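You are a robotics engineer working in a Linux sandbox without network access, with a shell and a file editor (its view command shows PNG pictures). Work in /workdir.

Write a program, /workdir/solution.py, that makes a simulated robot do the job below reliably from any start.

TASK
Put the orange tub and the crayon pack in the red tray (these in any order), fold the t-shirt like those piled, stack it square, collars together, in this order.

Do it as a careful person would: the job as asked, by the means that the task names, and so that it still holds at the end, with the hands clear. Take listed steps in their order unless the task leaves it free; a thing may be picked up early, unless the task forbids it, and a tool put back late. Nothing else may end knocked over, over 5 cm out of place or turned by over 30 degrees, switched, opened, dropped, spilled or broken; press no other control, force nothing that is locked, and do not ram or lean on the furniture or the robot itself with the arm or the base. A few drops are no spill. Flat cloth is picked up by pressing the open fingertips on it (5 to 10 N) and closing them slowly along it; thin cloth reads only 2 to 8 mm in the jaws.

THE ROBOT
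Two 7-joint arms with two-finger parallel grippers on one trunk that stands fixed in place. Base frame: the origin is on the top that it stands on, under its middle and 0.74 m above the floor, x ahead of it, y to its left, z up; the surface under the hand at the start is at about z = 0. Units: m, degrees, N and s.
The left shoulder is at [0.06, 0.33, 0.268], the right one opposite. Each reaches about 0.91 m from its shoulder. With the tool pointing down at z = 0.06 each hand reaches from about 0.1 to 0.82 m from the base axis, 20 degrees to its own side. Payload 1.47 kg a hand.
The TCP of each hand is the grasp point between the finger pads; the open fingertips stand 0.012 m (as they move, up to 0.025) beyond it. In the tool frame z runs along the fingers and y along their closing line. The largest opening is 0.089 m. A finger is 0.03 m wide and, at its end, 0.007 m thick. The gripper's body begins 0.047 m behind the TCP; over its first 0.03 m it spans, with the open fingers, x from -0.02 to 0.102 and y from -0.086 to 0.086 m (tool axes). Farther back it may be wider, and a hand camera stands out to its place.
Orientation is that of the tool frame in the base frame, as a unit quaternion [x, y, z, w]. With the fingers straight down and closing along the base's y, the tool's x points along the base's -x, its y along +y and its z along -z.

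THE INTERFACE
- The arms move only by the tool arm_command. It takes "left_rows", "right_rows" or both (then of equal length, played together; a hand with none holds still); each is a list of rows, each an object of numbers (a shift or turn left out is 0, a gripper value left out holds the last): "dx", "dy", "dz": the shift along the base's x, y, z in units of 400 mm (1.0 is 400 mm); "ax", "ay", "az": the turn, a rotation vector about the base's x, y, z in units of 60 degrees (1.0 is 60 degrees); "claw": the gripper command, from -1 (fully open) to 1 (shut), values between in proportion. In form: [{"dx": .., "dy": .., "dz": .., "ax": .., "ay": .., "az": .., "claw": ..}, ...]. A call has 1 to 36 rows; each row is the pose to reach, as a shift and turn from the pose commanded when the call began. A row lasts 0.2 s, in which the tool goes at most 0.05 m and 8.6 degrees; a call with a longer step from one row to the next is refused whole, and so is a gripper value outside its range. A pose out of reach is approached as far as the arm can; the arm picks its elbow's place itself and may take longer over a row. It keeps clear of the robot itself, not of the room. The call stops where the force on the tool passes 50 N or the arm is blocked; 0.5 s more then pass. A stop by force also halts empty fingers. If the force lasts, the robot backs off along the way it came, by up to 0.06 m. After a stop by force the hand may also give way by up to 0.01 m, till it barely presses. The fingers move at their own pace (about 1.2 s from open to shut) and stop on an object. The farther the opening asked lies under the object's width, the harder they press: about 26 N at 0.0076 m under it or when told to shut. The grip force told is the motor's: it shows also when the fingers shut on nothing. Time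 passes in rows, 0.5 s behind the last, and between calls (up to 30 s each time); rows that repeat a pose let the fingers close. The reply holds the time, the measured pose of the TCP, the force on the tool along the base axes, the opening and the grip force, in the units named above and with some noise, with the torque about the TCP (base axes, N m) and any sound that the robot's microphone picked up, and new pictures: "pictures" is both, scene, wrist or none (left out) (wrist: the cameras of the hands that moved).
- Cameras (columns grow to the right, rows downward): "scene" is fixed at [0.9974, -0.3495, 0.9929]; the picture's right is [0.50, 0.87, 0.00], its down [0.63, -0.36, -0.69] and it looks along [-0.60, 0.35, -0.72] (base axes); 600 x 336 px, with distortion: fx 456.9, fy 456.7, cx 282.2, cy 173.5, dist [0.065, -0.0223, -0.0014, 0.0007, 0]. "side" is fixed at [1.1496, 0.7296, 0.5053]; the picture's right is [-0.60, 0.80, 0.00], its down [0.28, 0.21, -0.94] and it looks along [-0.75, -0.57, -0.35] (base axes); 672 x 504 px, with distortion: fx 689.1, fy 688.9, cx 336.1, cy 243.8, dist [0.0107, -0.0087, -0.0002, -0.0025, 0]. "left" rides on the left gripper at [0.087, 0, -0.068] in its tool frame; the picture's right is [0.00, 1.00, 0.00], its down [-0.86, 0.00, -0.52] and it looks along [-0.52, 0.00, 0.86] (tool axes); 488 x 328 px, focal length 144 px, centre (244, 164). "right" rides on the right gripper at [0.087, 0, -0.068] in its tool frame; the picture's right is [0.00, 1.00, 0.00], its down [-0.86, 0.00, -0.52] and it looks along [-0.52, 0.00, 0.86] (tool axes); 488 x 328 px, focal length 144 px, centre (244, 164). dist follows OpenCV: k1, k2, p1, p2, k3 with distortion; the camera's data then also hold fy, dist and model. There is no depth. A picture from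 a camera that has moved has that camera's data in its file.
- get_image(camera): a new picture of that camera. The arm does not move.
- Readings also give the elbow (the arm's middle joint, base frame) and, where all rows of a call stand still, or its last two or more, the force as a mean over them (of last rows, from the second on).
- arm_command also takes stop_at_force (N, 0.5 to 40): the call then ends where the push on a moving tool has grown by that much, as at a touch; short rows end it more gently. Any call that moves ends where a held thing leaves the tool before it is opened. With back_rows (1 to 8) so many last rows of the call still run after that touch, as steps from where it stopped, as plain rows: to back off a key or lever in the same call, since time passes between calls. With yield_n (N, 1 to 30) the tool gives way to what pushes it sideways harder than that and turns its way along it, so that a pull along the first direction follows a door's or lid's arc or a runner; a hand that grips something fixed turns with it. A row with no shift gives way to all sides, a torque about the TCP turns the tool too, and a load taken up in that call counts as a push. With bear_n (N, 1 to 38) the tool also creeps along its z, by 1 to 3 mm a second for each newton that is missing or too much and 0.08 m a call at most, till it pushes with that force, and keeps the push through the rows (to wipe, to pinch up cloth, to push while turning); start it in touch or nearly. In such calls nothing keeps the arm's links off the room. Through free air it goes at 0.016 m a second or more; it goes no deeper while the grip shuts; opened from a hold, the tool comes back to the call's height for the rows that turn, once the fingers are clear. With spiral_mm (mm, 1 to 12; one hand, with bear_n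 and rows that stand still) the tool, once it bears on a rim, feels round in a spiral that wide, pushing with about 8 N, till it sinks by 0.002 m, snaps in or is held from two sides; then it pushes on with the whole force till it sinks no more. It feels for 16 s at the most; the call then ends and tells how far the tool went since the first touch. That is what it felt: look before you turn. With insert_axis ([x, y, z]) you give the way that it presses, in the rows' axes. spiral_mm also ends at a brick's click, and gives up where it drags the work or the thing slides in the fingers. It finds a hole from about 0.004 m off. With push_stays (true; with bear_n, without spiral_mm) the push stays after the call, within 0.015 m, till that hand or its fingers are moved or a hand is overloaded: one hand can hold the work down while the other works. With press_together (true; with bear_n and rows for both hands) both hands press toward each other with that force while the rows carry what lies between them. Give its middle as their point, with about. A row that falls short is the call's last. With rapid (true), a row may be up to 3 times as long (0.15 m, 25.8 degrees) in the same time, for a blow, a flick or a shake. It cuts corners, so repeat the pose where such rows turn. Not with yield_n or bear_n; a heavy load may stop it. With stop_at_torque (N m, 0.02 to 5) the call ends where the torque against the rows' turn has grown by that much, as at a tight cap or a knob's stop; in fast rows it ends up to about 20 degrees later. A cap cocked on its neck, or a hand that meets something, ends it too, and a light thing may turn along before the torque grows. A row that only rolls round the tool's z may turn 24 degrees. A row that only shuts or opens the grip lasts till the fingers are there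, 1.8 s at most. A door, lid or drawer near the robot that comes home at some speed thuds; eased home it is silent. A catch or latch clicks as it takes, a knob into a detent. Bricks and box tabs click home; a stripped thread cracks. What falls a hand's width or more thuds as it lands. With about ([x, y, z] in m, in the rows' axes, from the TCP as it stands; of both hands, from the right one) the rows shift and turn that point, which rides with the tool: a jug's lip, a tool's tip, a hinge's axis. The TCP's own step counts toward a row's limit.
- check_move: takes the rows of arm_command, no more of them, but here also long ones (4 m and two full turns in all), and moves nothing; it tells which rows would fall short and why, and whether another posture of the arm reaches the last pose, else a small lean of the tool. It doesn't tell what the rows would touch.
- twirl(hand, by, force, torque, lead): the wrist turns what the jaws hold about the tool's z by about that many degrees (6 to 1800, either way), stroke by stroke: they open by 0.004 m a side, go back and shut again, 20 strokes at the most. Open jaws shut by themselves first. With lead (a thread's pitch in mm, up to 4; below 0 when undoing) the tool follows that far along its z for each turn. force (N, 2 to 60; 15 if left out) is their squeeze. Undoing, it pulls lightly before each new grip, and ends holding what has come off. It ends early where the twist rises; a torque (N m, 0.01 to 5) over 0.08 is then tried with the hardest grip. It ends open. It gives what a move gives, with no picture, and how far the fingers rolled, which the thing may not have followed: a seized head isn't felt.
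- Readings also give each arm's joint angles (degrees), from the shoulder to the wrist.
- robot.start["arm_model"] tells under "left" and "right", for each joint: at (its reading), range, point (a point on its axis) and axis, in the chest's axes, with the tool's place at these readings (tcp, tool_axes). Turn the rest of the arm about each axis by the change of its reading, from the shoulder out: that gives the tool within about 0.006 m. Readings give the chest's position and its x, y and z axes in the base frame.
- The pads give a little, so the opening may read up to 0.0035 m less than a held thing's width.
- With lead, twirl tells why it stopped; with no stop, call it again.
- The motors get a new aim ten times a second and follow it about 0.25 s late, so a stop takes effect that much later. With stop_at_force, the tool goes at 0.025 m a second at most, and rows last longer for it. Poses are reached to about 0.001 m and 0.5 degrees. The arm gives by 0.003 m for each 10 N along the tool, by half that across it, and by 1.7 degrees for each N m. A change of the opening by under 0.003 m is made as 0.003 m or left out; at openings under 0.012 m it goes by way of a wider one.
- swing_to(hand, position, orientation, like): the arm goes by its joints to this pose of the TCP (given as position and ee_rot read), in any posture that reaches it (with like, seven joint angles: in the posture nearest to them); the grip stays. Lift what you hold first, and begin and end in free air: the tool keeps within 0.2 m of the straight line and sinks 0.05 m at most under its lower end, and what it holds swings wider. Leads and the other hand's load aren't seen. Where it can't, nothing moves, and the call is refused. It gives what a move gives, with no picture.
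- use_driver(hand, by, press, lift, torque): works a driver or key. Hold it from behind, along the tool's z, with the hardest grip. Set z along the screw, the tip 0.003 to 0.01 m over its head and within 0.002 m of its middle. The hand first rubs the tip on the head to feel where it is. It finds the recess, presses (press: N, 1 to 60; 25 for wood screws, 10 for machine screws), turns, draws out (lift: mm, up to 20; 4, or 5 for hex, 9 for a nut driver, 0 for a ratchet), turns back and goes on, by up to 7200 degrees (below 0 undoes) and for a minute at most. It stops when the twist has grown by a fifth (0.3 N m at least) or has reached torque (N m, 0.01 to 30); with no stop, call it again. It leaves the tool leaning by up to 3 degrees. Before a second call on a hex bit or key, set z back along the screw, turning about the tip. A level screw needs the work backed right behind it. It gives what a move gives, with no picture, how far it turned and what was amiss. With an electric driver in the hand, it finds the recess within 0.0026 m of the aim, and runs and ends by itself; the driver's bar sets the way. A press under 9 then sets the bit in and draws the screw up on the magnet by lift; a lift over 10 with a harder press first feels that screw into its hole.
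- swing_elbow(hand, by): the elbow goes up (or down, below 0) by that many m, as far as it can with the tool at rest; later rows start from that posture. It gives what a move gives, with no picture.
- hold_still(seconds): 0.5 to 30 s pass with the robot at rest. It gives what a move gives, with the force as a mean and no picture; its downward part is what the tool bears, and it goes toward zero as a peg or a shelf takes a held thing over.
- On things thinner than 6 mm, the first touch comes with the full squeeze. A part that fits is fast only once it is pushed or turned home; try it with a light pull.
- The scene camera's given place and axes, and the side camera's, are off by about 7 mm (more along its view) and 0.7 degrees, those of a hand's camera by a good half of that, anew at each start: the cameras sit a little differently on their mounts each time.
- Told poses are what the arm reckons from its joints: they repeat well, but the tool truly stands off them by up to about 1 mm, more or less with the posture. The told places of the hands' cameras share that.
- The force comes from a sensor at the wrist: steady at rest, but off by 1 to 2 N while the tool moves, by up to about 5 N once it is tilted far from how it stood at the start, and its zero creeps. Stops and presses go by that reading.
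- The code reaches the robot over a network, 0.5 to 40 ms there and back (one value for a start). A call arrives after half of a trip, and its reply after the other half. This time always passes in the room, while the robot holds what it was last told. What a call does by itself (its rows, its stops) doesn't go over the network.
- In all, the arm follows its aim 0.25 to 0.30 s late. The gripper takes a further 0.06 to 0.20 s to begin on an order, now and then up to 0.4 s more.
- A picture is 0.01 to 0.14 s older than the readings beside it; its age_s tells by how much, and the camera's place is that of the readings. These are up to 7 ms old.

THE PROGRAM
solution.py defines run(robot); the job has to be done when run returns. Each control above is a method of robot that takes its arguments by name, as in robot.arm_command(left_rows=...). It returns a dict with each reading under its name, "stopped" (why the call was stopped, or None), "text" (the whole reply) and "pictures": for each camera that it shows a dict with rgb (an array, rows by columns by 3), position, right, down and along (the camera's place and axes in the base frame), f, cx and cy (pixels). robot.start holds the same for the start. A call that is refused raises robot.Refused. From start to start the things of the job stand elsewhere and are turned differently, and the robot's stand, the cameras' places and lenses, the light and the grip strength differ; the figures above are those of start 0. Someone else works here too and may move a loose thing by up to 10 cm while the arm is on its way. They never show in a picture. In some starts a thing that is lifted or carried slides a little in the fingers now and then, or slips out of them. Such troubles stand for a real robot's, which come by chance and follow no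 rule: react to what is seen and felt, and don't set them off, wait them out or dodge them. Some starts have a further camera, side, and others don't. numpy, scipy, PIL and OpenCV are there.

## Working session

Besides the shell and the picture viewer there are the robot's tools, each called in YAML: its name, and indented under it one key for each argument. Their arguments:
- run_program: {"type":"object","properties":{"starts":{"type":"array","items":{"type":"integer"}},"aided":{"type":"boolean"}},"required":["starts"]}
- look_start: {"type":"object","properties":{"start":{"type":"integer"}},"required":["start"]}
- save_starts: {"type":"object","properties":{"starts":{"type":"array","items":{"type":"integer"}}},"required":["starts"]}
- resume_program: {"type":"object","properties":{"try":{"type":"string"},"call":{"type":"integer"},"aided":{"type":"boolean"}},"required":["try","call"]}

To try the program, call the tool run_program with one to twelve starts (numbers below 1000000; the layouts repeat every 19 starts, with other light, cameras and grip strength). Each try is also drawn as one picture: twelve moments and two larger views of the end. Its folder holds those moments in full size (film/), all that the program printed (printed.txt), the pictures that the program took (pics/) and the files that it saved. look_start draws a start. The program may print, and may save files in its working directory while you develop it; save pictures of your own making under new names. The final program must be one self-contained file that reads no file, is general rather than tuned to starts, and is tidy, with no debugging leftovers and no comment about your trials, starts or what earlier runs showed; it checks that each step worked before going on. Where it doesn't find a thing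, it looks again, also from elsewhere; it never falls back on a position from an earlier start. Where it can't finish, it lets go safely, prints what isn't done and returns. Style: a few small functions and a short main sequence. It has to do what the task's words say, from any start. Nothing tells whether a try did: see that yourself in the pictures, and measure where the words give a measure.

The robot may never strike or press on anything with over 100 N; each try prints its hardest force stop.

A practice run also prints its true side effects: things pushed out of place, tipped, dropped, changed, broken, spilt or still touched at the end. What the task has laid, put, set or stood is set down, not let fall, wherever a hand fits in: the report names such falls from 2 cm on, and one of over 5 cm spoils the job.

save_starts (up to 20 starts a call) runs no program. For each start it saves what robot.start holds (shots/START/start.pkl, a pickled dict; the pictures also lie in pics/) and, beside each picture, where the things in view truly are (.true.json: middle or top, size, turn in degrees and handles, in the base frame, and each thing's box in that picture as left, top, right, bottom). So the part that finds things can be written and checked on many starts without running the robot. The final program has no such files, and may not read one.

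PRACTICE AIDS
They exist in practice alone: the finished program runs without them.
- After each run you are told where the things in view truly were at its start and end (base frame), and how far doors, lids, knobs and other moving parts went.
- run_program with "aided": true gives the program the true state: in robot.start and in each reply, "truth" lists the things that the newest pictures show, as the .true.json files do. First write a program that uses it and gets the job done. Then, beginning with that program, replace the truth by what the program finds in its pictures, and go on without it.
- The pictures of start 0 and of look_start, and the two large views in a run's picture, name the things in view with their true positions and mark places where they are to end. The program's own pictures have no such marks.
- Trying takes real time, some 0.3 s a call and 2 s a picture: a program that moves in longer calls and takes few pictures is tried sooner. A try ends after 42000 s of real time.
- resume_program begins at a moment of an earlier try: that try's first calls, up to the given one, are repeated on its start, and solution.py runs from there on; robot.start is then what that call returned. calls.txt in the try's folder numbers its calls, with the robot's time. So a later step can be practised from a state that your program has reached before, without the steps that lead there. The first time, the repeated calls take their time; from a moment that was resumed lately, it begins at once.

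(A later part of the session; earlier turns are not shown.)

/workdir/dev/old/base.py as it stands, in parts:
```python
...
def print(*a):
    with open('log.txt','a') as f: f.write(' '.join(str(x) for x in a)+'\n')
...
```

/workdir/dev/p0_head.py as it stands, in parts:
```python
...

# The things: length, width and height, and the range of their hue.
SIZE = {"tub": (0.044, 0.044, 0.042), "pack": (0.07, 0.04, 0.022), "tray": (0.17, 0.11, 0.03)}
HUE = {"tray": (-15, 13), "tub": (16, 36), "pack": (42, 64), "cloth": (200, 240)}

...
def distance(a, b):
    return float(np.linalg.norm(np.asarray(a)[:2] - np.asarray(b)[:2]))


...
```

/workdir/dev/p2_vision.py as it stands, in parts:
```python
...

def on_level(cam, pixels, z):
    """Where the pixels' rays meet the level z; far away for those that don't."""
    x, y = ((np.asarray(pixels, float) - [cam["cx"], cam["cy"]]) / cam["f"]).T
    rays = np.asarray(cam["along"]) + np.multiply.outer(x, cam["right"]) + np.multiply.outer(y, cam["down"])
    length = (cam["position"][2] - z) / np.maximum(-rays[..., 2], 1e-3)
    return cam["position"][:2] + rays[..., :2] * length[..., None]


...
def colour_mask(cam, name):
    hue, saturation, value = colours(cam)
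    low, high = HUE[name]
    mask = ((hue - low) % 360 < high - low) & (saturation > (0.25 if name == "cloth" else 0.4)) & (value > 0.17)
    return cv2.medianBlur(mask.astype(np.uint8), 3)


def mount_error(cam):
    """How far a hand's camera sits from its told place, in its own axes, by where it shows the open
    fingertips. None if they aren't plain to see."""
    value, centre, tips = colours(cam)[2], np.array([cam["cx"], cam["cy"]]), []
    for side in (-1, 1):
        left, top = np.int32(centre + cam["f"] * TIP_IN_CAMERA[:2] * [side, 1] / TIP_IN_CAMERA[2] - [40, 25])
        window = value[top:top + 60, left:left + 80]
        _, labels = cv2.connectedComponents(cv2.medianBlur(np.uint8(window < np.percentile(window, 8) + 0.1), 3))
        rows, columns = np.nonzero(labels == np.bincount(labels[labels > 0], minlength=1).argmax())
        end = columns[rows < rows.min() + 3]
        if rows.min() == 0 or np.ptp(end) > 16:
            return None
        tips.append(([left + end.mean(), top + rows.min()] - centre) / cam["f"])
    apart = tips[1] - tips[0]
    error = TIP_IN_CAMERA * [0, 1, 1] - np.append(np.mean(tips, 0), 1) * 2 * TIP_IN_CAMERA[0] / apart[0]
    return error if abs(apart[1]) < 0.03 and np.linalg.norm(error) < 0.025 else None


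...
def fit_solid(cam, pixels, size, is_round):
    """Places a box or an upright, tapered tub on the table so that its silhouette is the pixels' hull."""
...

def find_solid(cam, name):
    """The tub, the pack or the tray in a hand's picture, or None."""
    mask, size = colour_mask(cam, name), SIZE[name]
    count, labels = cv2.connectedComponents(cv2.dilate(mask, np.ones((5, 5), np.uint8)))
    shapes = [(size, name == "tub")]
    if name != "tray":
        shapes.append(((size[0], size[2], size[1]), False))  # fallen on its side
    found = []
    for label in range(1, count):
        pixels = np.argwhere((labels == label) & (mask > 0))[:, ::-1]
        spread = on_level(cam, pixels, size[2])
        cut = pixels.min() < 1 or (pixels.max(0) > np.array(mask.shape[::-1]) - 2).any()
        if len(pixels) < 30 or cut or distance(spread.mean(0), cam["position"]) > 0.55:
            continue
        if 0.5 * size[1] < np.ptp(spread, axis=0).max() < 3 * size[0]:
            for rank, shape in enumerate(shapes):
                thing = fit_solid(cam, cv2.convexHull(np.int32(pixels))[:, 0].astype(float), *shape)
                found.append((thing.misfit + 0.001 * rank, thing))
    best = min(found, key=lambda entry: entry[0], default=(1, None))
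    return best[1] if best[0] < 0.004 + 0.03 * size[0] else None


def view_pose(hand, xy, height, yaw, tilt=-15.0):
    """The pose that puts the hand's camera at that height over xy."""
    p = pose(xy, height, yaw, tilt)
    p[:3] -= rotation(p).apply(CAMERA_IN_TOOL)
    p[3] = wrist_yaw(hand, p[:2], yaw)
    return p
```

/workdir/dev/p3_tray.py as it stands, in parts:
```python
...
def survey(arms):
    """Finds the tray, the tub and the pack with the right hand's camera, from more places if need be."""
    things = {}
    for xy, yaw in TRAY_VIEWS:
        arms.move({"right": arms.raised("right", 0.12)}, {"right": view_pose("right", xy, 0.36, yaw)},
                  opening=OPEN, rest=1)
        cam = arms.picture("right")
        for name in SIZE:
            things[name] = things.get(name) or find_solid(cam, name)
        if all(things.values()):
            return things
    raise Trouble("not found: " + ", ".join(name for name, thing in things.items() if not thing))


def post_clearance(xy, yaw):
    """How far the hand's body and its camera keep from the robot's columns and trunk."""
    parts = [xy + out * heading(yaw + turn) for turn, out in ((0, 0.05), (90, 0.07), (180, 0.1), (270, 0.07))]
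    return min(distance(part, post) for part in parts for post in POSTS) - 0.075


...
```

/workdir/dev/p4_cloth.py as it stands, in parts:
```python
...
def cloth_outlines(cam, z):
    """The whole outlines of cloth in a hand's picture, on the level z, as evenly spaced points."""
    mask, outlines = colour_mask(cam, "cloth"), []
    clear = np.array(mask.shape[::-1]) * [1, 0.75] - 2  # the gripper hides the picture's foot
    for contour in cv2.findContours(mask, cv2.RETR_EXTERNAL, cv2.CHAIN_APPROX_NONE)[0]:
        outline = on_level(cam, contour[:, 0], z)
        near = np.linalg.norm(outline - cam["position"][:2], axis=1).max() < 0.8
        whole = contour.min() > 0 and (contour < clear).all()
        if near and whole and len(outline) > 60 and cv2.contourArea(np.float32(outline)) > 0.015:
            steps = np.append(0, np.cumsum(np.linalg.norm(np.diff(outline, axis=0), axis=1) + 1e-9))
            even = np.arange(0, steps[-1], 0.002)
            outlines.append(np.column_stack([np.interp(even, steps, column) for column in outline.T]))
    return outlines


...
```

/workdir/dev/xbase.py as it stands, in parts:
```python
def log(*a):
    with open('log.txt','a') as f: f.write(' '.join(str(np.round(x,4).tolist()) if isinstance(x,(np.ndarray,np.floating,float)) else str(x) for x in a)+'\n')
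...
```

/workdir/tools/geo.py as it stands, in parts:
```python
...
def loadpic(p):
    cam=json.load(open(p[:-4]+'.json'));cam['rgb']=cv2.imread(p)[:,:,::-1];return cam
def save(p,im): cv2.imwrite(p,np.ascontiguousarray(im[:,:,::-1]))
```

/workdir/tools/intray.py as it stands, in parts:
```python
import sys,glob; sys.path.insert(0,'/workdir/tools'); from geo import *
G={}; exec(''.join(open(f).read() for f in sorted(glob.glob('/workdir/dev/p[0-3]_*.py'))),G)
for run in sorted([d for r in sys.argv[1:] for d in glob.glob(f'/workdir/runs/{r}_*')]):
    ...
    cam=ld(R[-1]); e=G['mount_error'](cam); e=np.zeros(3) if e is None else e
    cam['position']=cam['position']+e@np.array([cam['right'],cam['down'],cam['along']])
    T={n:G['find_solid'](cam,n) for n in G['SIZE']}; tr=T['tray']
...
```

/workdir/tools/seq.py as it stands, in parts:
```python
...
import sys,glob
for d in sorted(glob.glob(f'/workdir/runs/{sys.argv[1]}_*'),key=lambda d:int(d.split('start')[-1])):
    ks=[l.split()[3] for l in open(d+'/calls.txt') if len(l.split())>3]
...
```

```bash
cd /workdir && sed -n '/DROP 1/,$p' runs/034_start0/log.txt | head -14 | cut -c1-150; cat > tools/last.py <<'E'
import sys,glob; sys.path.insert(0,'/workdir/tools'); from geo import *
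G={}; exec(''.join(open(f).read() for f in sorted(glob.glob('/workdir/dev/p[0-3]_*.py'))),G)
ld=lambda f:{k:np.array(v) if isinstance(v,list) else v for k,v in loadpic(f).items()}
rows=[]
for spec in sys.argv[2:]:
    s,*idx=spec.split(':'); R=sorted(glob.glob(f'/workdir/runs/{sys.argv[1]}_start{s}/pics/*right.png')); row=[]
    for i in map(int,idx):
        cam=ld(R[i]); c=np.int32(G['project'](cam,[0.16,0.08,0.02])); h=int(0.12*144/(cam['position'][2]-0.02)); c=np.clip(c,h,[488-h,328-h])
        im=np.ascontiguousarray(cam['rgb']).copy(); m=im*0+128
        for n,col in (('tray',(200,0,0)),('tub',(255,160,0)),('pack',(255,255,0))): m[G['colour_mask'](cam,n)>0]=col
        T={n:G['find_solid'](cam,n) for n in ('tub','pack')}
        cut=lambda a:cv2.resize(a[c[1]-h:c[1]+h,c[0]-h:c[0]+h],(300,300),interpolation=cv2.INTER_CUBIC)
        row+=[cut(im),cv2.putText(cut(m),s+' '+' '.join(f'{n} {t.misfit*1e3:.1f}' if t else n+' -' for n,t in T.items()),(3,14),0,0.5,(0,0,255),1)]
    rows.append(np.hstack(row))
save('/workdir/out/c.png',np.vstack(rows))
E
python3 tools/last.py 034 3:-5:-4:-3 4:-5:-4:-3 14:-5:-4:-3 17:-5:-4:-3 0:-4:-3:-1 9:-4:-3:-1
```

```text
DROP 1 pack -73 16
[57] t=66.0 R [-0.394, 0.248, 0.078] F[-0.1, -0.3, 0.1] op0.0748  
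[58] t=67.7 R [-0.352, 0.19, 0.272] F[-0.1, 0.2, 0.1] op0.0888  
[59] get_image right
   STATE 0 tub(38,3,z25,y61,t85) pack(-58,12,z30,y-6,t27) tray(0,2,y0,t0) ['pack'] h 0.042 0.022
[60] check_move 
[61] t=69.9 R [-0.393, 0.266, 0.088] F[0.1, 0.0, 0.2] op0.0888  
[62] get_image right
[63] t=71.6 R [-0.393, 0.266, 0.088] F[0.0, -0.1, 0.1] op0.056  
[64] t=73.4 R [-0.352, 0.19, 0.272] F[-0.1, 0.3, 0.4] op0.0888  
[65] get_image right
   STATE 1 tub(38,3,z25,y61,t85) pack(-58,12,z30,y-6,t27) tray(0,2,y0,t0) ['pack'] h 0.042 0.022
[66] check_move 
[67] t=75.4 R [-0.393, 0.265, 0.087] F[-0.1, -0.1, 0.1] op0.0888  
```

View /workdir/out/c.png

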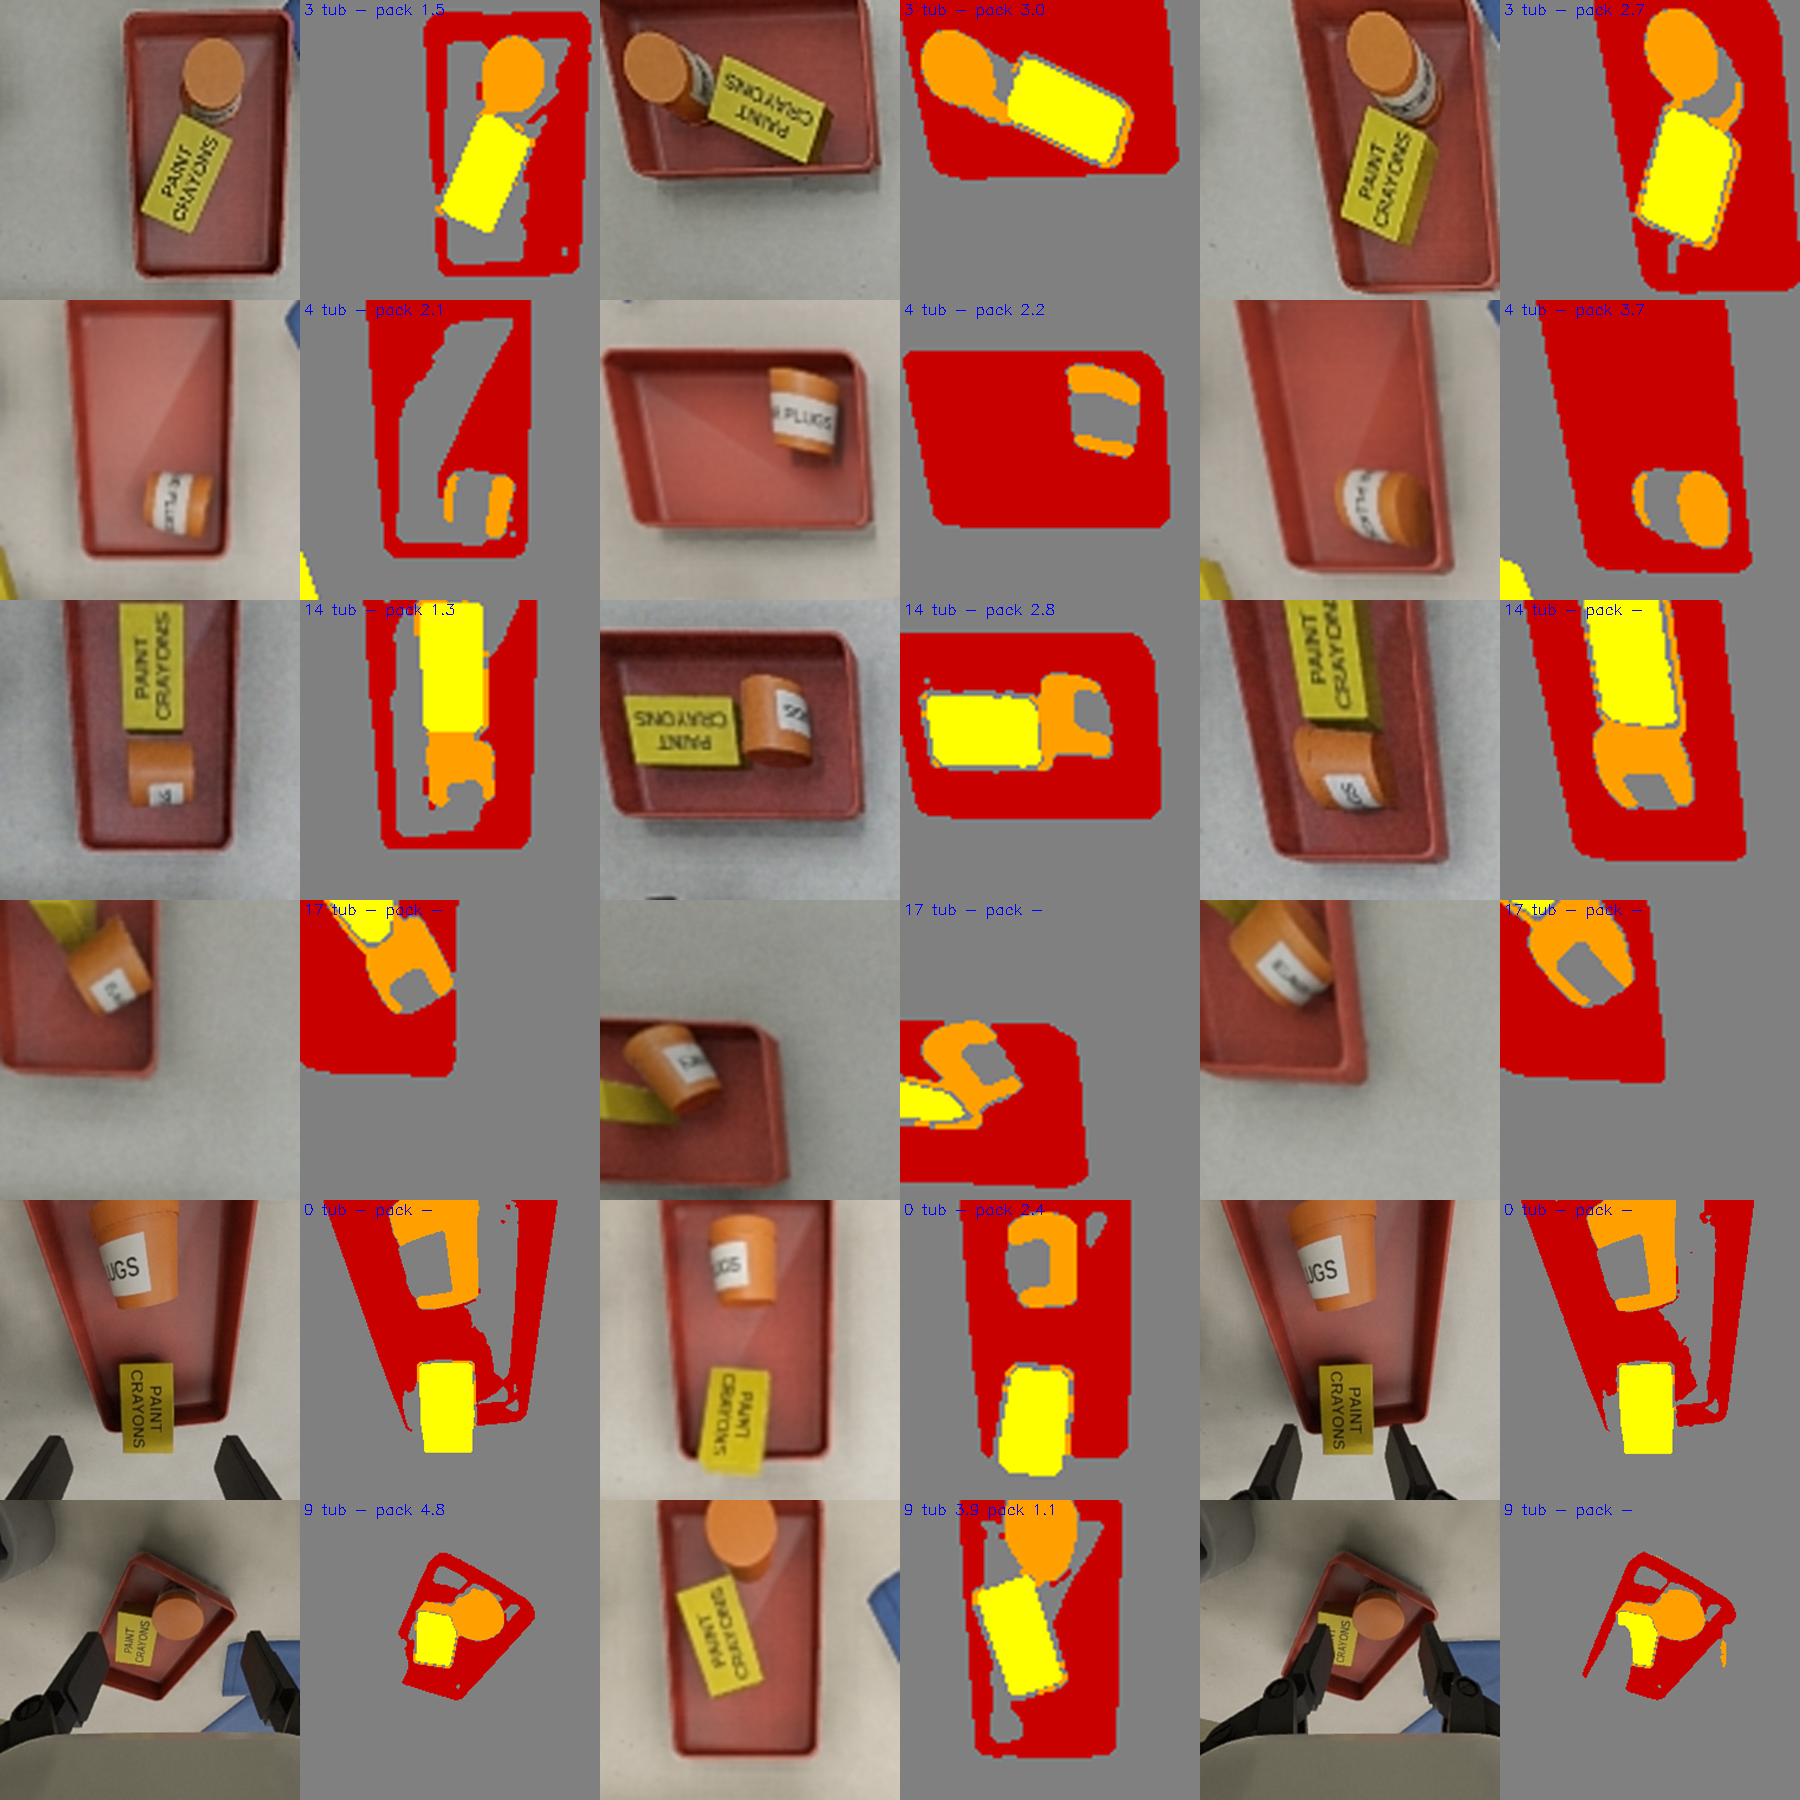

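```bash
cd /workdir && ls runs/034_start0/pics | head -12 | tr '\n' ' '; cat runs/034_start0/pics/005_right.json | head -c 600; echo; cat tools/geo.py; ls runs/034_start0/pics/*right.png | wc -l; grep -c get_image runs/034_start0/log.txt
```

```text
000_left.json 000_left.png 000_right.json 000_right.png 000_scene.json 000_scene.png 000_side.json 000_side.png 005_right.json 005_right.png 008_right.json 008_right.png {"position": [0.2219, 0.0608, 0.3598], "right": [0.7112, 0.7029, -0.008], "down": [0.6781, -0.683, 0.2716], "along": [0.1855, -0.1986, -0.9624], "f": 143.7, "cx": 244.0, "cy": 164.0, "age_s": 0.123}
import numpy as np,cv2,pickle,json
def project(cam,P):
    P=np.asarray(P,float)-np.asarray(cam['position'])
    z=P@np.asarray(cam['along']); z=np.where(z>1e-3,z,np.nan)
    x=P@np.asarray(cam['right'])/z; y=P@np.asarray(cam['down'])/z
    if cam.get('dist') is not None:
        k1,k2,p1,p2,k3=cam['dist']; r=x*x+y*y; g=1+k1*r+k2*r*r+k3*r**3
        bad=r>1.2
        x,y=x*g+2*p1*x*y+p2*(r+2*x*x),y*g+p1*(r+2*y*y)+2*p2*x*y
        x=np.where(bad,np.nan,x)
    return np.stack([cam['f']*x+cam['cx'],cam.get('fy',cam['f'])*y+cam['cy']],-1)
def ortho(cam,c,ang,w,h,res=0.001,z=0.0):
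    a=np.radians(ang);U=np.array([np.cos(a),np.sin(a),0]);V=np.array([-np.sin(a),np.cos(a),0])
    u=np.arange(-w/2,w/2,res);v=-np.arange(-h/2,h/2,res)
    P=np.array([c[0],c[1],z])+u[None,:,None]*U+v[:,None,None]*V
    q=np.nan_to_num(project(cam,P),nan=-10).astype(np.float32)
    return cv2.remap(np.ascontiguousarray(cam['rgb']),q[...,0],q[...,1],cv2.INTER_CUBIC)
def loadpic(p):
    cam=json.load(open(p[:-4]+'.json'));cam['rgb']=cv2.imread(p)[:,:,::-1];return cam
def save(p,im): cv2.imwrite(p,np.ascontiguousarray(im[:,:,::-1]))
32
32
```

```bash
cd /workdir && cp dev/p2_vision.py dev/old/p2_032.py && python3 - <<'E'
s=open('dev/p2_vision.py').read()
a=s.index('def find_solid'); b=s.index('def view_pose')
s=s[:a]+'''def blobs(cam, name):
    """The pixels of each patch of the thing's colour."""
    mask, gaps = colour_mask(cam, name), [5]
    if name == "tub":  # yellow on red has an orange fringe, and the tub's label may cut it in two
        mask[cv2.dilate(colour_mask(cam, "pack"), np.ones((7, 7), np.uint8)) > 0] = 0
        gaps.append(int(0.03 * cam["f"] / (cam["position"][2] - 0.04)))
    for gap in gaps:
        count, labels = cv2.connectedComponents(cv2.dilate(mask, np.ones((gap, gap), np.uint8)))
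        for label in range(1, count):
            pixels = np.argwhere((labels == label) & (mask > 0))[:, ::-1]
            if len(pixels) >= 30 and pixels.min() > 0 and (pixels.max(0) < np.array(mask.shape[::-1]) - 1).all():
                yield pixels


def find_solid(cam, name):
    """The tub, the pack or the tray in a hand's picture, or None."""
    found = []
    for pixels in blobs(cam, name):
        size = SHAPES[name][0]
        spread = on_level(cam, pixels, size[2])
        if distance(spread.mean(0), cam["position"]) < 0.55 and size[1] / 2 < np.ptp(spread, axis=0).max() < 3 * size[0]:
            for rank, shape in enumerate(SHAPES[name]):
                thing = fit_solid(cam, cv2.convexHull(np.int32(pixels))[:, 0].astype(float), shape, name == "tub" and not rank)
                found.append((thing.misfit + 0.001 * bool(rank), thing))
    best = min(found, key=lambda entry: entry[0], default=(1, None))
    return best[1] if best[0] < 0.009 else None


'''+s[b:]
open('dev/p2_vision.py','w').write(s)
s=open('dev/p0_head.py').read()
s=s.replace('''# The things: length, width and height, and the range of their hue.
SIZE = {"tub": (0.044, 0.044, 0.042), "pack": (0.07, 0.04, 0.022), "tray": (0.17, 0.11, 0.03)}
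''','''# The things: length, width and height as they stand, then as they may lie after a fall; the range of their hue.
SHAPES = {"tub": [(0.044, 0.044, 0.042), (0.042, 0.041, 0.044)],
          "pack": [(0.07, 0.04, 0.022), (0.066, 0.04, 0.044), (0.07, 0.022, 0.04), (0.04, 0.022, 0.07)],
          "tray": [(0.17, 0.11, 0.03)]}
''')
open('dev/p0_head.py','w').write(s)
E
sed -i 's/for name in SIZE:/for name in SHAPES:/' dev/p3_tray.py
cat > tools/perc.py <<'E'
import sys,glob,re; sys.path.insert(0,'/workdir/tools'); from geo import *
G={}; exec(''.join(open(f).read() for f in sorted(glob.glob('/workdir/dev/p[0-3]_*.py'))),G); hd=G['heading']
ld=lambda f:{k:np.array(v) if isinstance(v,list) else v for k,v in loadpic(f).items()}
def parse(l):
    n=list(map(int,re.findall(r'-?\d+',l.split('STATE')[1].split('[')[0])))[1:]
    c=np.array([.156+n[10]/1e3,.085+n[11]/1e3]); a=135+n[12]
    f=lambda q:(c+q[0]/1e3*hd(a)+q[1]/1e3*hd(a+90),q[2],q[3]+a,q[4])
    return {'tub':f(n[:5]),'pack':f(n[5:10])}
for run in sorted(glob.glob(f'/workdir/runs/{sys.argv[1]}_*')):
    R=sorted(glob.glob(run+'/pics/*right.png'))[1:]; L=open(run+'/log.txt').read().split('\n'); idx=[i for i,l in enumerate(L) if 'get_image right' in l]
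    errs=[]; seen=set()
    for f,i in zip(R,idx):
        cam=ld(f); e=G['mount_error'](cam) if not errs else None
        if e is not None: errs.append(e)
        cam['position']=cam['position']+errs[0]@np.array([cam['right'],cam['down'],cam['along']]) if errs else cam['position']
        far=cam['position'][2]>0.3
        st=[l for l in (L[i:] if far else L[:i][::-1]) if 'STATE' in l or 'DROP' in l]
        if st and 'DROP' in st[0]: continue
        T=parse(st[0]) if st else None
        if T is None and not far: continue
        key=(str(T),np.round(cam['position'],2).tobytes())
        if key in seen: continue
        seen.add(key); out=[]
        for n in (('tub','pack') if far else [min(T,key=lambda n:G['distance'](T[n][0],G['on_level'](cam,[244,164+10],0.02)))]):
            t=G['find_solid'](cam,n); q=T[n] if T else None
            odd=q is None or q[3]>5 or t is None or G['distance'](t.xy,q[0])>0.005 or t.size!=G['SHAPES'][n][0]
            if odd: out.append(f"{n} "+(f"z{q[1]} t{q[3]} " if q else '')+(f"shape{G['SHAPES'][n].index(t.size)} mis{t.misfit*1e3:.1f} "+(f"err{1e3*G['distance'](t.xy,q[0]):.0f} dy{G['wrap'](t.yaw-q[2],180):.0f}" if q else '') if t else 'NONE'))
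        if out: print(run[-7:],f[-13:-10],'far ' if far else 'near',' | '.join(out))
E
python3 tools/perc.py 034
```

```text
_start0 020 far  tub z25 t85 shape1 mis3.0 err1 dy34
_start0 024 near tub z25 t85 shape0 mis3.0 err3 dy-14
_start0 027 near tub z25 t85 shape0 mis3.1 err2 dy-14
_start0 038 far  tub z25 t85 shape0 mis4.8 err5 dy-18
_start0 055 far  tub z25 t85 shape0 mis4.9 err4 dy-16
_start0 059 near pack z15 t0 shape0 mis1.2 err7 dy0
_start0 062 near pack z15 t0 shape0 mis1.2 err7 dy0
_start0 071 far  tub z25 t85 shape0 mis4.6 err5 dy-16 | pack z30 t27 shape0 mis1.7 err2 dy-2
_start0 074 near pack z30 t27 shape1 mis1.4 err5 dy0
_start1 024 near tub z25 t0 shape0 mis1.3 err6 dy-14
_start1 027 near tub z25 t0 shape0 mis1.0 err5 dy-14
_start1 038 far  tub z25 t0 shape0 mis2.8 err7 dy-17
_start1 056 far  tub z25 t0 shape0 mis3.1 err7 dy-17
_start1 059 near pack z15 t0 shape0 mis1.1 err7 dy0
_start1 062 near pack z15 t0 shape0 mis1.2 err7 dy-0
_start1 071 far  tub z25 t0 shape0 mis3.0 err7 dy-17
_start1 074 near pack z15 t0 shape0 mis1.1 err7 dy0
_start1 077 near pack z15 t0 shape0 mis1.3 err7 dy-0
_start1 085 far  tub z25 t0 shape0 mis2.8 err7 dy-17
_start1 088 near pack z15 t0 shape0 mis1.1 err7 dy0
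_start1 091 near pack z15 t0 shape0 mis1.3 err7 dy0
_start1 099 far  tub z25 t0 shape0 mis2.9 err6 dy-16
_start1 118 far  pack z15 t0 shape0 mis1.7 err6 dy1
_start1 135 far  tub z25 t0 shape0 mis2.0 err6 dy-62
_start1 138 near pack z15 t0 shape0 mis1.1 err8 dy-0
_start1 141 near pack z15 t0 shape0 mis1.1 err8 dy-0
_start1 148 far  tub z25 t0 shape0 mis2.0 err7 dy-61
_start1 162 far  tub z25 t0 shape0 mis2.0 err5 dy-61
start14 020 far  tub z25 t85 shape0 mis3.7 err1 dy33
start14 036 far  tub shape0 mis4.1  | pack shape0 mis1.1 
start14 039 far  tub shape0 mis5.7  | pack shape0 mis4.1 
start14 041 far  tub shape0 mis7.4  | pack NONE
start14 044 far  tub shape0 mis3.9  | pack shape0 mis1.4 
start17 037 far  tub z25 t0 shape0 mis2.7 err6 dy38
start17 041 near tub z25 t0 shape0 mis2.1 err5 dy38
start17 058 far  tub z25 t0 shape0 mis2.2 err8 dy10 | pack z11 t0 NONE
start17 075 far  pack z15 t0 shape0 mis2.4 err7 dy-2
start17 078 far  tub z25 t0 shape0 mis7.0 err11 dy10 | pack z15 t0 shape0 mis3.2 err12 dy3
start17 093 far  pack z35 t90 shape3 mis1.5 err2 dy89
start17 096 far  tub z25 t0 shape0 mis2.6 err10 dy9 | pack z35 t90 shape3 mis1.2 err5 dy-90
start17 098 far  tub z25 t0 shape0 mis4.6 err10 dy9 | pack z35 t90 shape3 mis2.2 err3 dy-89
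start17 102 near pack z35 t90 shape3 mis0.4 err1 dy-88
start17 105 near pack z35 t90 shape3 mis0.4 err1 dy-90
start17 116 far  pack z39 t90 shape3 mis2.8 err7 dy-26
start17 118 far  tub z25 t0 shape0 mis2.7 err9 dy10 | pack z39 t90 shape3 mis2.9 err9 dy-15
start17 122 near pack z39 t90 shape2 mis2.1 err41 dy-21
start17 125 near tub z25 t0 shape0 mis3.4 err11 dy10
start17 128 near pack z39 t90 shape3 mis2.1 err9 dy-18
start17 143 near pack z39 t90 shape3 mis2.0 err9 dy-19
start17 149 far  tub shape0 mis5.7  | pack shape3 mis4.9 
start17 152 far  tub shape1 mis7.6  | pack shape3 mis7.1 
start17 154 far  tub NONE | pack NONE
start17 156 far  tub shape0 mis5.3  | pack shape3 mis3.1 
_start3 020 far  tub z21 t180 shape0 mis1.3 err3 dy-47
_start3 023 near tub z21 t180 shape0 mis1.4 err4 dy-47
_start3 026 near tub z21 t180 shape0 mis1.3 err5 dy-47
_start3 037 far  tub z25 t180 shape0 mis2.9 err0 dy88
_start3 054 far  tub z25 t180 shape0 mis2.7 err2 dy88
_start3 057 near pack z15 t0 shape0 mis1.2 err7 dy-0
_start3 060 near pack z15 t0 shape0 mis1.2 err6 dy-0
_start3 069 far  tub z25 t180 shape0 mis3.3 err1 dy88
_start3 072 far  tub z25 t180 shape0 mis5.9 err4 dy88
_start3 074 far  tub z25 t180 NONE | pack z15 t0 shape2 mis3.0 err6 dy-2
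_start3 077 far  tub z25 t180 shape0 mis2.3 err1 dy88
_start3 080 near pack z15 t0 shape0 mis1.3 err8 dy0
_start3 083 near pack z15 t0 shape0 mis1.4 err8 dy-0
_start3 091 far  tub z25 t180 shape0 mis3.3 err2 dy88
_start3 093 far  tub z25 t180 shape0 mis5.6 err4 dy88
_start3 097 near pack z15 t0 shape0 mis1.5 err6 dy-0
_start3 100 near pack z15 t0 shape0 mis1.5 err6 dy0
_start3 107 far  tub z25 t180 shape0 mis2.8 err2 dy87
_start3 110 far  tub z25 t180 shape0 mis6.0 err4 dy87
_start3 112 far  tub z25 t180 shape0 mis2.9 err3 dy87
_start3 115 far  tub z25 t180 shape0 mis1.8 err3 dy87
_start3 118 near pack z15 t0 shape0 mis1.5 err7 dy-0
_start3 121 near pack z15 t0 shape0 mis1.6 err8 dy-0
_start3 128 far  tub shape0 mis2.5  | pack shape0 mis1.3 
_start3 131 far  tub shape0 mis5.8  | pack shape0 mis3.6 
_start3 133 far  tub shape0 mis2.7  | pack shape0 mis3.2 
_start3 135 far  tub shape0 mis1.6  | pack shape0 mis1.0 
_start3 136 far  tub shape0 mis1.5  | pack shape0 mis1.0 
_start4 020 far  tub shape1 mis2.7  | pack shape0 mis2.0 
_start4 023 far  tub shape0 mis5.3  | pack shape0 mis2.0 
_start4 025 far  tub shape0 mis5.3  | pack shape0 mis3.5 
_start4 028 far  tub shape0 mis4.5  | pack shape0 mis1.8 
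_start6 020 far  tub z21 t85 shape0 mis2.7 err3 dy61
_start6 023 near tub z21 t85 shape0 mis2.6 err7 dy61
_start6 027 near tub z21 t85 shape0 mis2.6 err7 dy61
_start6 037 far  tub z25 t85 shape0 mis4.5 err3 dy-2
_start6 054 far  tub z25 t85 shape0 mis4.3 err3 dy-2
_start6 057 near pack z15 t0 shape0 mis1.1 err6 dy-0
_start6 060 near pack z15 t0 shape0 mis1.1 err6 dy-0
_start6 069 far  tub z25 t85 shape0 mis4.3 err3 dy-3
_start6 072 near pack z15 t0 shape0 mis1.3 err7 dy0
_start6 076 near pack z15 t0 shape0 mis1.3 err6 dy0
_start6 083 far  tub z25 t85 shape0 mis3.9 err1 dy-3
_start6 086 near pack z15 t0 shape0 mis1.3 err7 dy0
_start6 089 near pack z15 t0 shape0 mis1.3 err7 dy0
_start6 097 far  tub z25 t85 shape0 mis4.3 err1 dy-3
_start6 100 near tub z25 t85 shape0 mis2.9 err2 dy-3
_start6 107 near pack z15 t0 shape0 mis1.3 err7 dy1
_start6 110 near pack z15 t0 shape0 mis1.4 err7 dy1
_start6 131 far  tub z25 t85 shape0 mis4.4 err2 dy-3
_start9 037 far  tub z25 t0 shape0 mis2.5 err6 dy75
_start9 055 far  tub z25 t0 shape0 mis2.7 err5 dy75
_start9 058 near pack z15 t0 shape0 mis1.1 err6 dy0
_start9 061 near pack z15 t0 shape0 mis1.1 err7 dy0
_start9 074 near tub z25 t0 shape1 mis7.4 err10 dy-76
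_start9 095 near tub z25 t0 shape1 mis7.3 err10 dy-76
```

```bash
cd /workdir; ls dev dev/old tools; cat dev/p0_*.py dev/p1_*.py
```

```text
dev:
dbg.py
ids.py
old
p0_head.py
p1_motion.py
p2_vision.py
p3_tray.py
p4_cloth.py
p5_fold.py
p6_main.py
v1.py
x1.py
x2.py
x3.py
x4.py
x5.py
x6.py
x7.py
xbase.py

dev/old:
base.py
dbg.py
e1.py
e2.py
e3.py
e4.py
e5.py
e6.py
e7.py
e8.py
e9.py
lib.py
p0_head.py
p1_motion.py
p2_032.py
p2_vision.py
p3_032.py
p3_tray.py
p4_cloth.py
p5_028.py
r020
solution_026.py
solution_032.py

tools:
cal.py
fhal.py
fin.sh
fres.py
geo.py
hm.py
ids.py
intray.py
last.py
lg.sh
mk.sh
mock.py
mock2.py
mont.py
multi.py
ov.py
perc.py
pin.py
res.py
sd.py
seq.py
sheet.py
slides.py
tfit.py
tpile.py
tr.py
tray_dbg.py
wh.py
"""Puts the tub and the crayon pack in the tray, folds the t-shirt and stacks it on its pile.

Both hands fold the shirt, by hanging it up and laying it down: first in half, then its sides under.
Only the left hand reaches the pile, so it is drawn near for the second fold and then pushed back.
"""
from contextlib import suppress
from dataclasses import dataclass

import cv2
import numpy as np
from scipy.interpolate import CubicHermiteSpline
from scipy.optimize import least_squares
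from scipy.spatial import cKDTree
from scipy.spatial.transform import Rotation

# The robot (m, degrees).
HANDS = ("left", "right")
SHOULDER = {"left": np.array([0.06, 0.33]), "right": np.array([0.06, -0.33])}
POSTS = (SHOULDER["left"], SHOULDER["right"], np.zeros(2))  # both columns and the trunk
OPEN = 0.089
TIP = 0.025  # shut fingertips beyond the TCP
CAMERA_IN_TOOL = np.array([0.087, 0.0, -0.068])
TIP_IN_CAMERA = np.array([0.048, 0.021, 0.101])  # an open fingertip: to either side, down and ahead
SHOULDER_HEIGHT, WRIST_REACH, WRIST_TO_TCP = 0.268, 0.675, 0.27

# The table: a point of its front edge, and the directions along that edge and inwards from it.
EDGE, ALONG, INWARDS = np.array([0.651, 0.127]), 45.0, 135.0

# The things: length, width and height as they stand, then as they may lie after a fall; the range of their hue.
SHAPES = {"tub": [(0.044, 0.044, 0.042), (0.042, 0.041, 0.044)],
          "pack": [(0.07, 0.04, 0.022), (0.066, 0.04, 0.044), (0.07, 0.022, 0.04), (0.04, 0.022, 0.07)],
          "tray": [(0.17, 0.11, 0.03)]}
HUE = {"tray": (-15, 13), "tub": (16, 36), "pack": (42, 64), "cloth": (200, 240)}


class Trouble(Exception):
    """A step did not work out."""


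def heading(degrees):
    return np.array([np.cos(np.radians(degrees)), np.sin(np.radians(degrees))])


def bearing(vector):
    return float(np.degrees(np.arctan2(vector[1], vector[0])))


def wrap(degrees, period=360):
    return (degrees + period / 2) % period - period / 2


def distance(a, b):
    return float(np.linalg.norm(np.asarray(a)[:2] - np.asarray(b)[:2]))


def on_table(along, inwards):
    return EDGE + along * heading(ALONG) + inwards * heading(INWARDS)


# ---------------------------------------------------------------- motion

def pose(xy, z, yaw, tilt=0.0, roll=0.0):
    """A hand's pose as six numbers. The camera looks towards yaw; tilt swings the fingertips
    that way too, roll swings them to the left of it."""
    return np.array([xy[0], xy[1], z, yaw, tilt, roll], float)


def rotation(p):
    return Rotation.from_euler("ZYX", [p[3], -p[4], p[5]], degrees=True) * Rotation.from_quat([0, 1, 0, 0])


def wrist_yaw(hand, xy, yaw):
    """The same yaw, counted so that the last joint stays inside its range."""
    middle = bearing(np.asarray(xy) - SHOULDER[hand]) + (180 if hand == "left" else -180)
    return middle + wrap(yaw - middle)


def up(p, height):
    return p + [0, 0, height, 0, 0, 0]


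def tips_at(hand, xy, z, yaw, tilt=0.0):
    """The pose with the shut fingertips at that place, leaning outwards as far as the reach needs."""
    yaw, shoulder = wrist_yaw(hand, xy, yaw), np.append(SHOULDER[hand], SHOULDER_HEIGHT)
    for lean in range(61):
        p = pose(xy, z, yaw, *(lean * heading(bearing(xy - SHOULDER[hand]) - yaw) + [tilt, 0]))
        fingers = rotation(p).apply([0, 0, 1])
        p[:3] -= TIP * fingers
        if np.linalg.norm(p[:3] - WRIST_TO_TCP * fingers - shoulder) < WRIST_REACH:
            break
    return up(p, 0.014 * abs(np.sin(np.radians(p[4]))))  # a tilted fingertip stands on its corner


class Arms:
    """Moves the hands to absolute poses and keeps the newest readings."""

    def __init__(self, robot):
        self.robot, self.reply = robot, robot.start
        self.at = {hand: self.measured(hand) for hand in HANDS}
        self.mount_errors = {hand: [] for hand in HANDS}

    def measured(self, hand):
        turn = Rotation.from_quat(self.reply[hand + "_ee_rot"]) * Rotation.from_quat([0, 1, 0, 0]).inv()
        yaw, pitch, roll = turn.as_euler("ZYX", degrees=True)
        x, y, z = self.reply[hand + "_position"]
        return pose((x, y), z, wrist_yaw(hand, (x, y), yaw), -pitch, roll)

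    def opening(self, hand):
        return self.reply[hand + "_opening"]

    def force(self, hand):
        return float(np.linalg.norm(self.reply[hand + "_ft_force"]))

    def row(self, hand, p, opening=None):
        shift = (p[:3] - self.at[hand][:3]) / 0.4
        turn = (rotation(p) * rotation(self.at[hand]).inv()).as_rotvec(degrees=True) / 60
        row = dict(zip(("dx", "dy", "dz", "ax", "ay", "az"), map(float, [*shift, *turn])))
        if opening is not None:
            row["claw"] = float(np.clip(1 - 2 * opening / OPEN, -1, 1))
        return row

    def play(self, paths, openings, **options):
        """Runs one pose and one opening a row. True if nothing stopped it and the hands arrived."""
        for first in range(0, len(openings), 36):
            part = slice(first, first + 36)
            rows = {hand + "_rows": [self.row(hand, *step) for step in zip(path[part], openings[part])]
                    for hand, path in paths.items()}
            self.reply = self.robot.arm_command(**rows, **options)
            arrived = not self.reply["stopped"]
            for hand, path in paths.items():
                self.at[hand] = path[part][-1].copy()
                miss = np.linalg.norm(self.at[hand][:3] - self.reply[hand + "_position"])
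                if self.reply["stopped"] or "bear_n" in options or miss > 0.01 or self.force(hand) < 2.5:
                    self.at[hand] = self.measured(hand)
                arrived &= miss < 0.02
            if not arrived:
                return False
        return True

    def move(self, *stops, step=0.045, turn=8.0, opening=None, rest=0, **options):
        """Goes through the stops, each a dict of poses by hand, on straight lines."""
        paths = {hand: [self.at[hand]] for hand in stops[0]}
        for stop in stops:
            legs = {hand: stop[hand] - path[-1] for hand, path in paths.items()}
            count = max(max(np.linalg.norm(leg[:3]) / step, np.linalg.norm(leg[3:]) / turn) for leg in legs.values())
            count = max(1, int(np.ceil(count)))
            for hand, path in paths.items():
                path.extend(np.linspace(path[-1], stop[hand], count + 1)[1:])
        paths = {hand: path[1:] + path[-1:] * rest for hand, path in paths.items()}
        return self.play(paths, [opening] * len(next(iter(paths.values()))), **options)

    def go(self, *stops, **options):
        """A move that has to arrive."""
        if not self.move(*stops, **options):
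            raise Trouble(self.reply["stopped"] or "a pose was out of reach")

    def reaches(self, hand, first, second):
        """Whether the hand could go to one pose and then to the other."""
        rows = [self.row(hand, p) for p in (*np.linspace(self.at[hand], first, 7)[1:], second)]
        return "fall short" not in self.robot.check_move(**{hand + "_rows": rows})["text"]

    def jaws(self, hands, *openings, **options):
        return self.play({hand: [self.at[hand]] * len(openings) for hand in hands}, openings, **options)

    def raised(self, hand, z):
        p = self.at[hand].copy()
        p[2] = max(p[2], z)
        return p

    def rise(self, hands, z, **options):
        """Lifts the hands to z. Pressed fingers that spring back stop a move, so it is tried twice."""
        above = {hand: self.raised(hand, z) for hand in hands}
        if not self.move(above, step=0.03, **options):
            self.go(above, step=0.03, **options)

    def swing(self, hand, p):
        """Goes to the pose by the joints, into the posture with the elbow up and off the wall."""
        side, inward = (-1, 15) if hand == "left" else (1, 0)
        way = bearing(p[:2] - SHOULDER[hand])
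        like = [side * way - inward, -15, inward, 125, 0, 70, wrap(180 - side * (p[3] - way))]
        self.reply = self.robot.swing_to(hand=hand, position=p[:3].tolist(), like=[float(q) for q in like],
                                         orientation=rotation(p).as_quat().tolist())
        self.at[hand] = self.measured(hand)

    def picture(self, hand):
        """A picture of the hand's camera, with the camera's place corrected."""
        cam = dict(self.robot.get_image(camera=hand)["pictures"][hand])
        error = mount_error(cam) if self.opening(hand) > OPEN - 0.002 else None
        if error is not None:
            self.mount_errors[hand].append(error)
        error = np.median(self.mount_errors[hand] or [np.zeros(3)], axis=0)
        cam["position"] = cam["position"] + error @ np.array([cam["right"], cam["down"], cam["along"]])
        return cam
```

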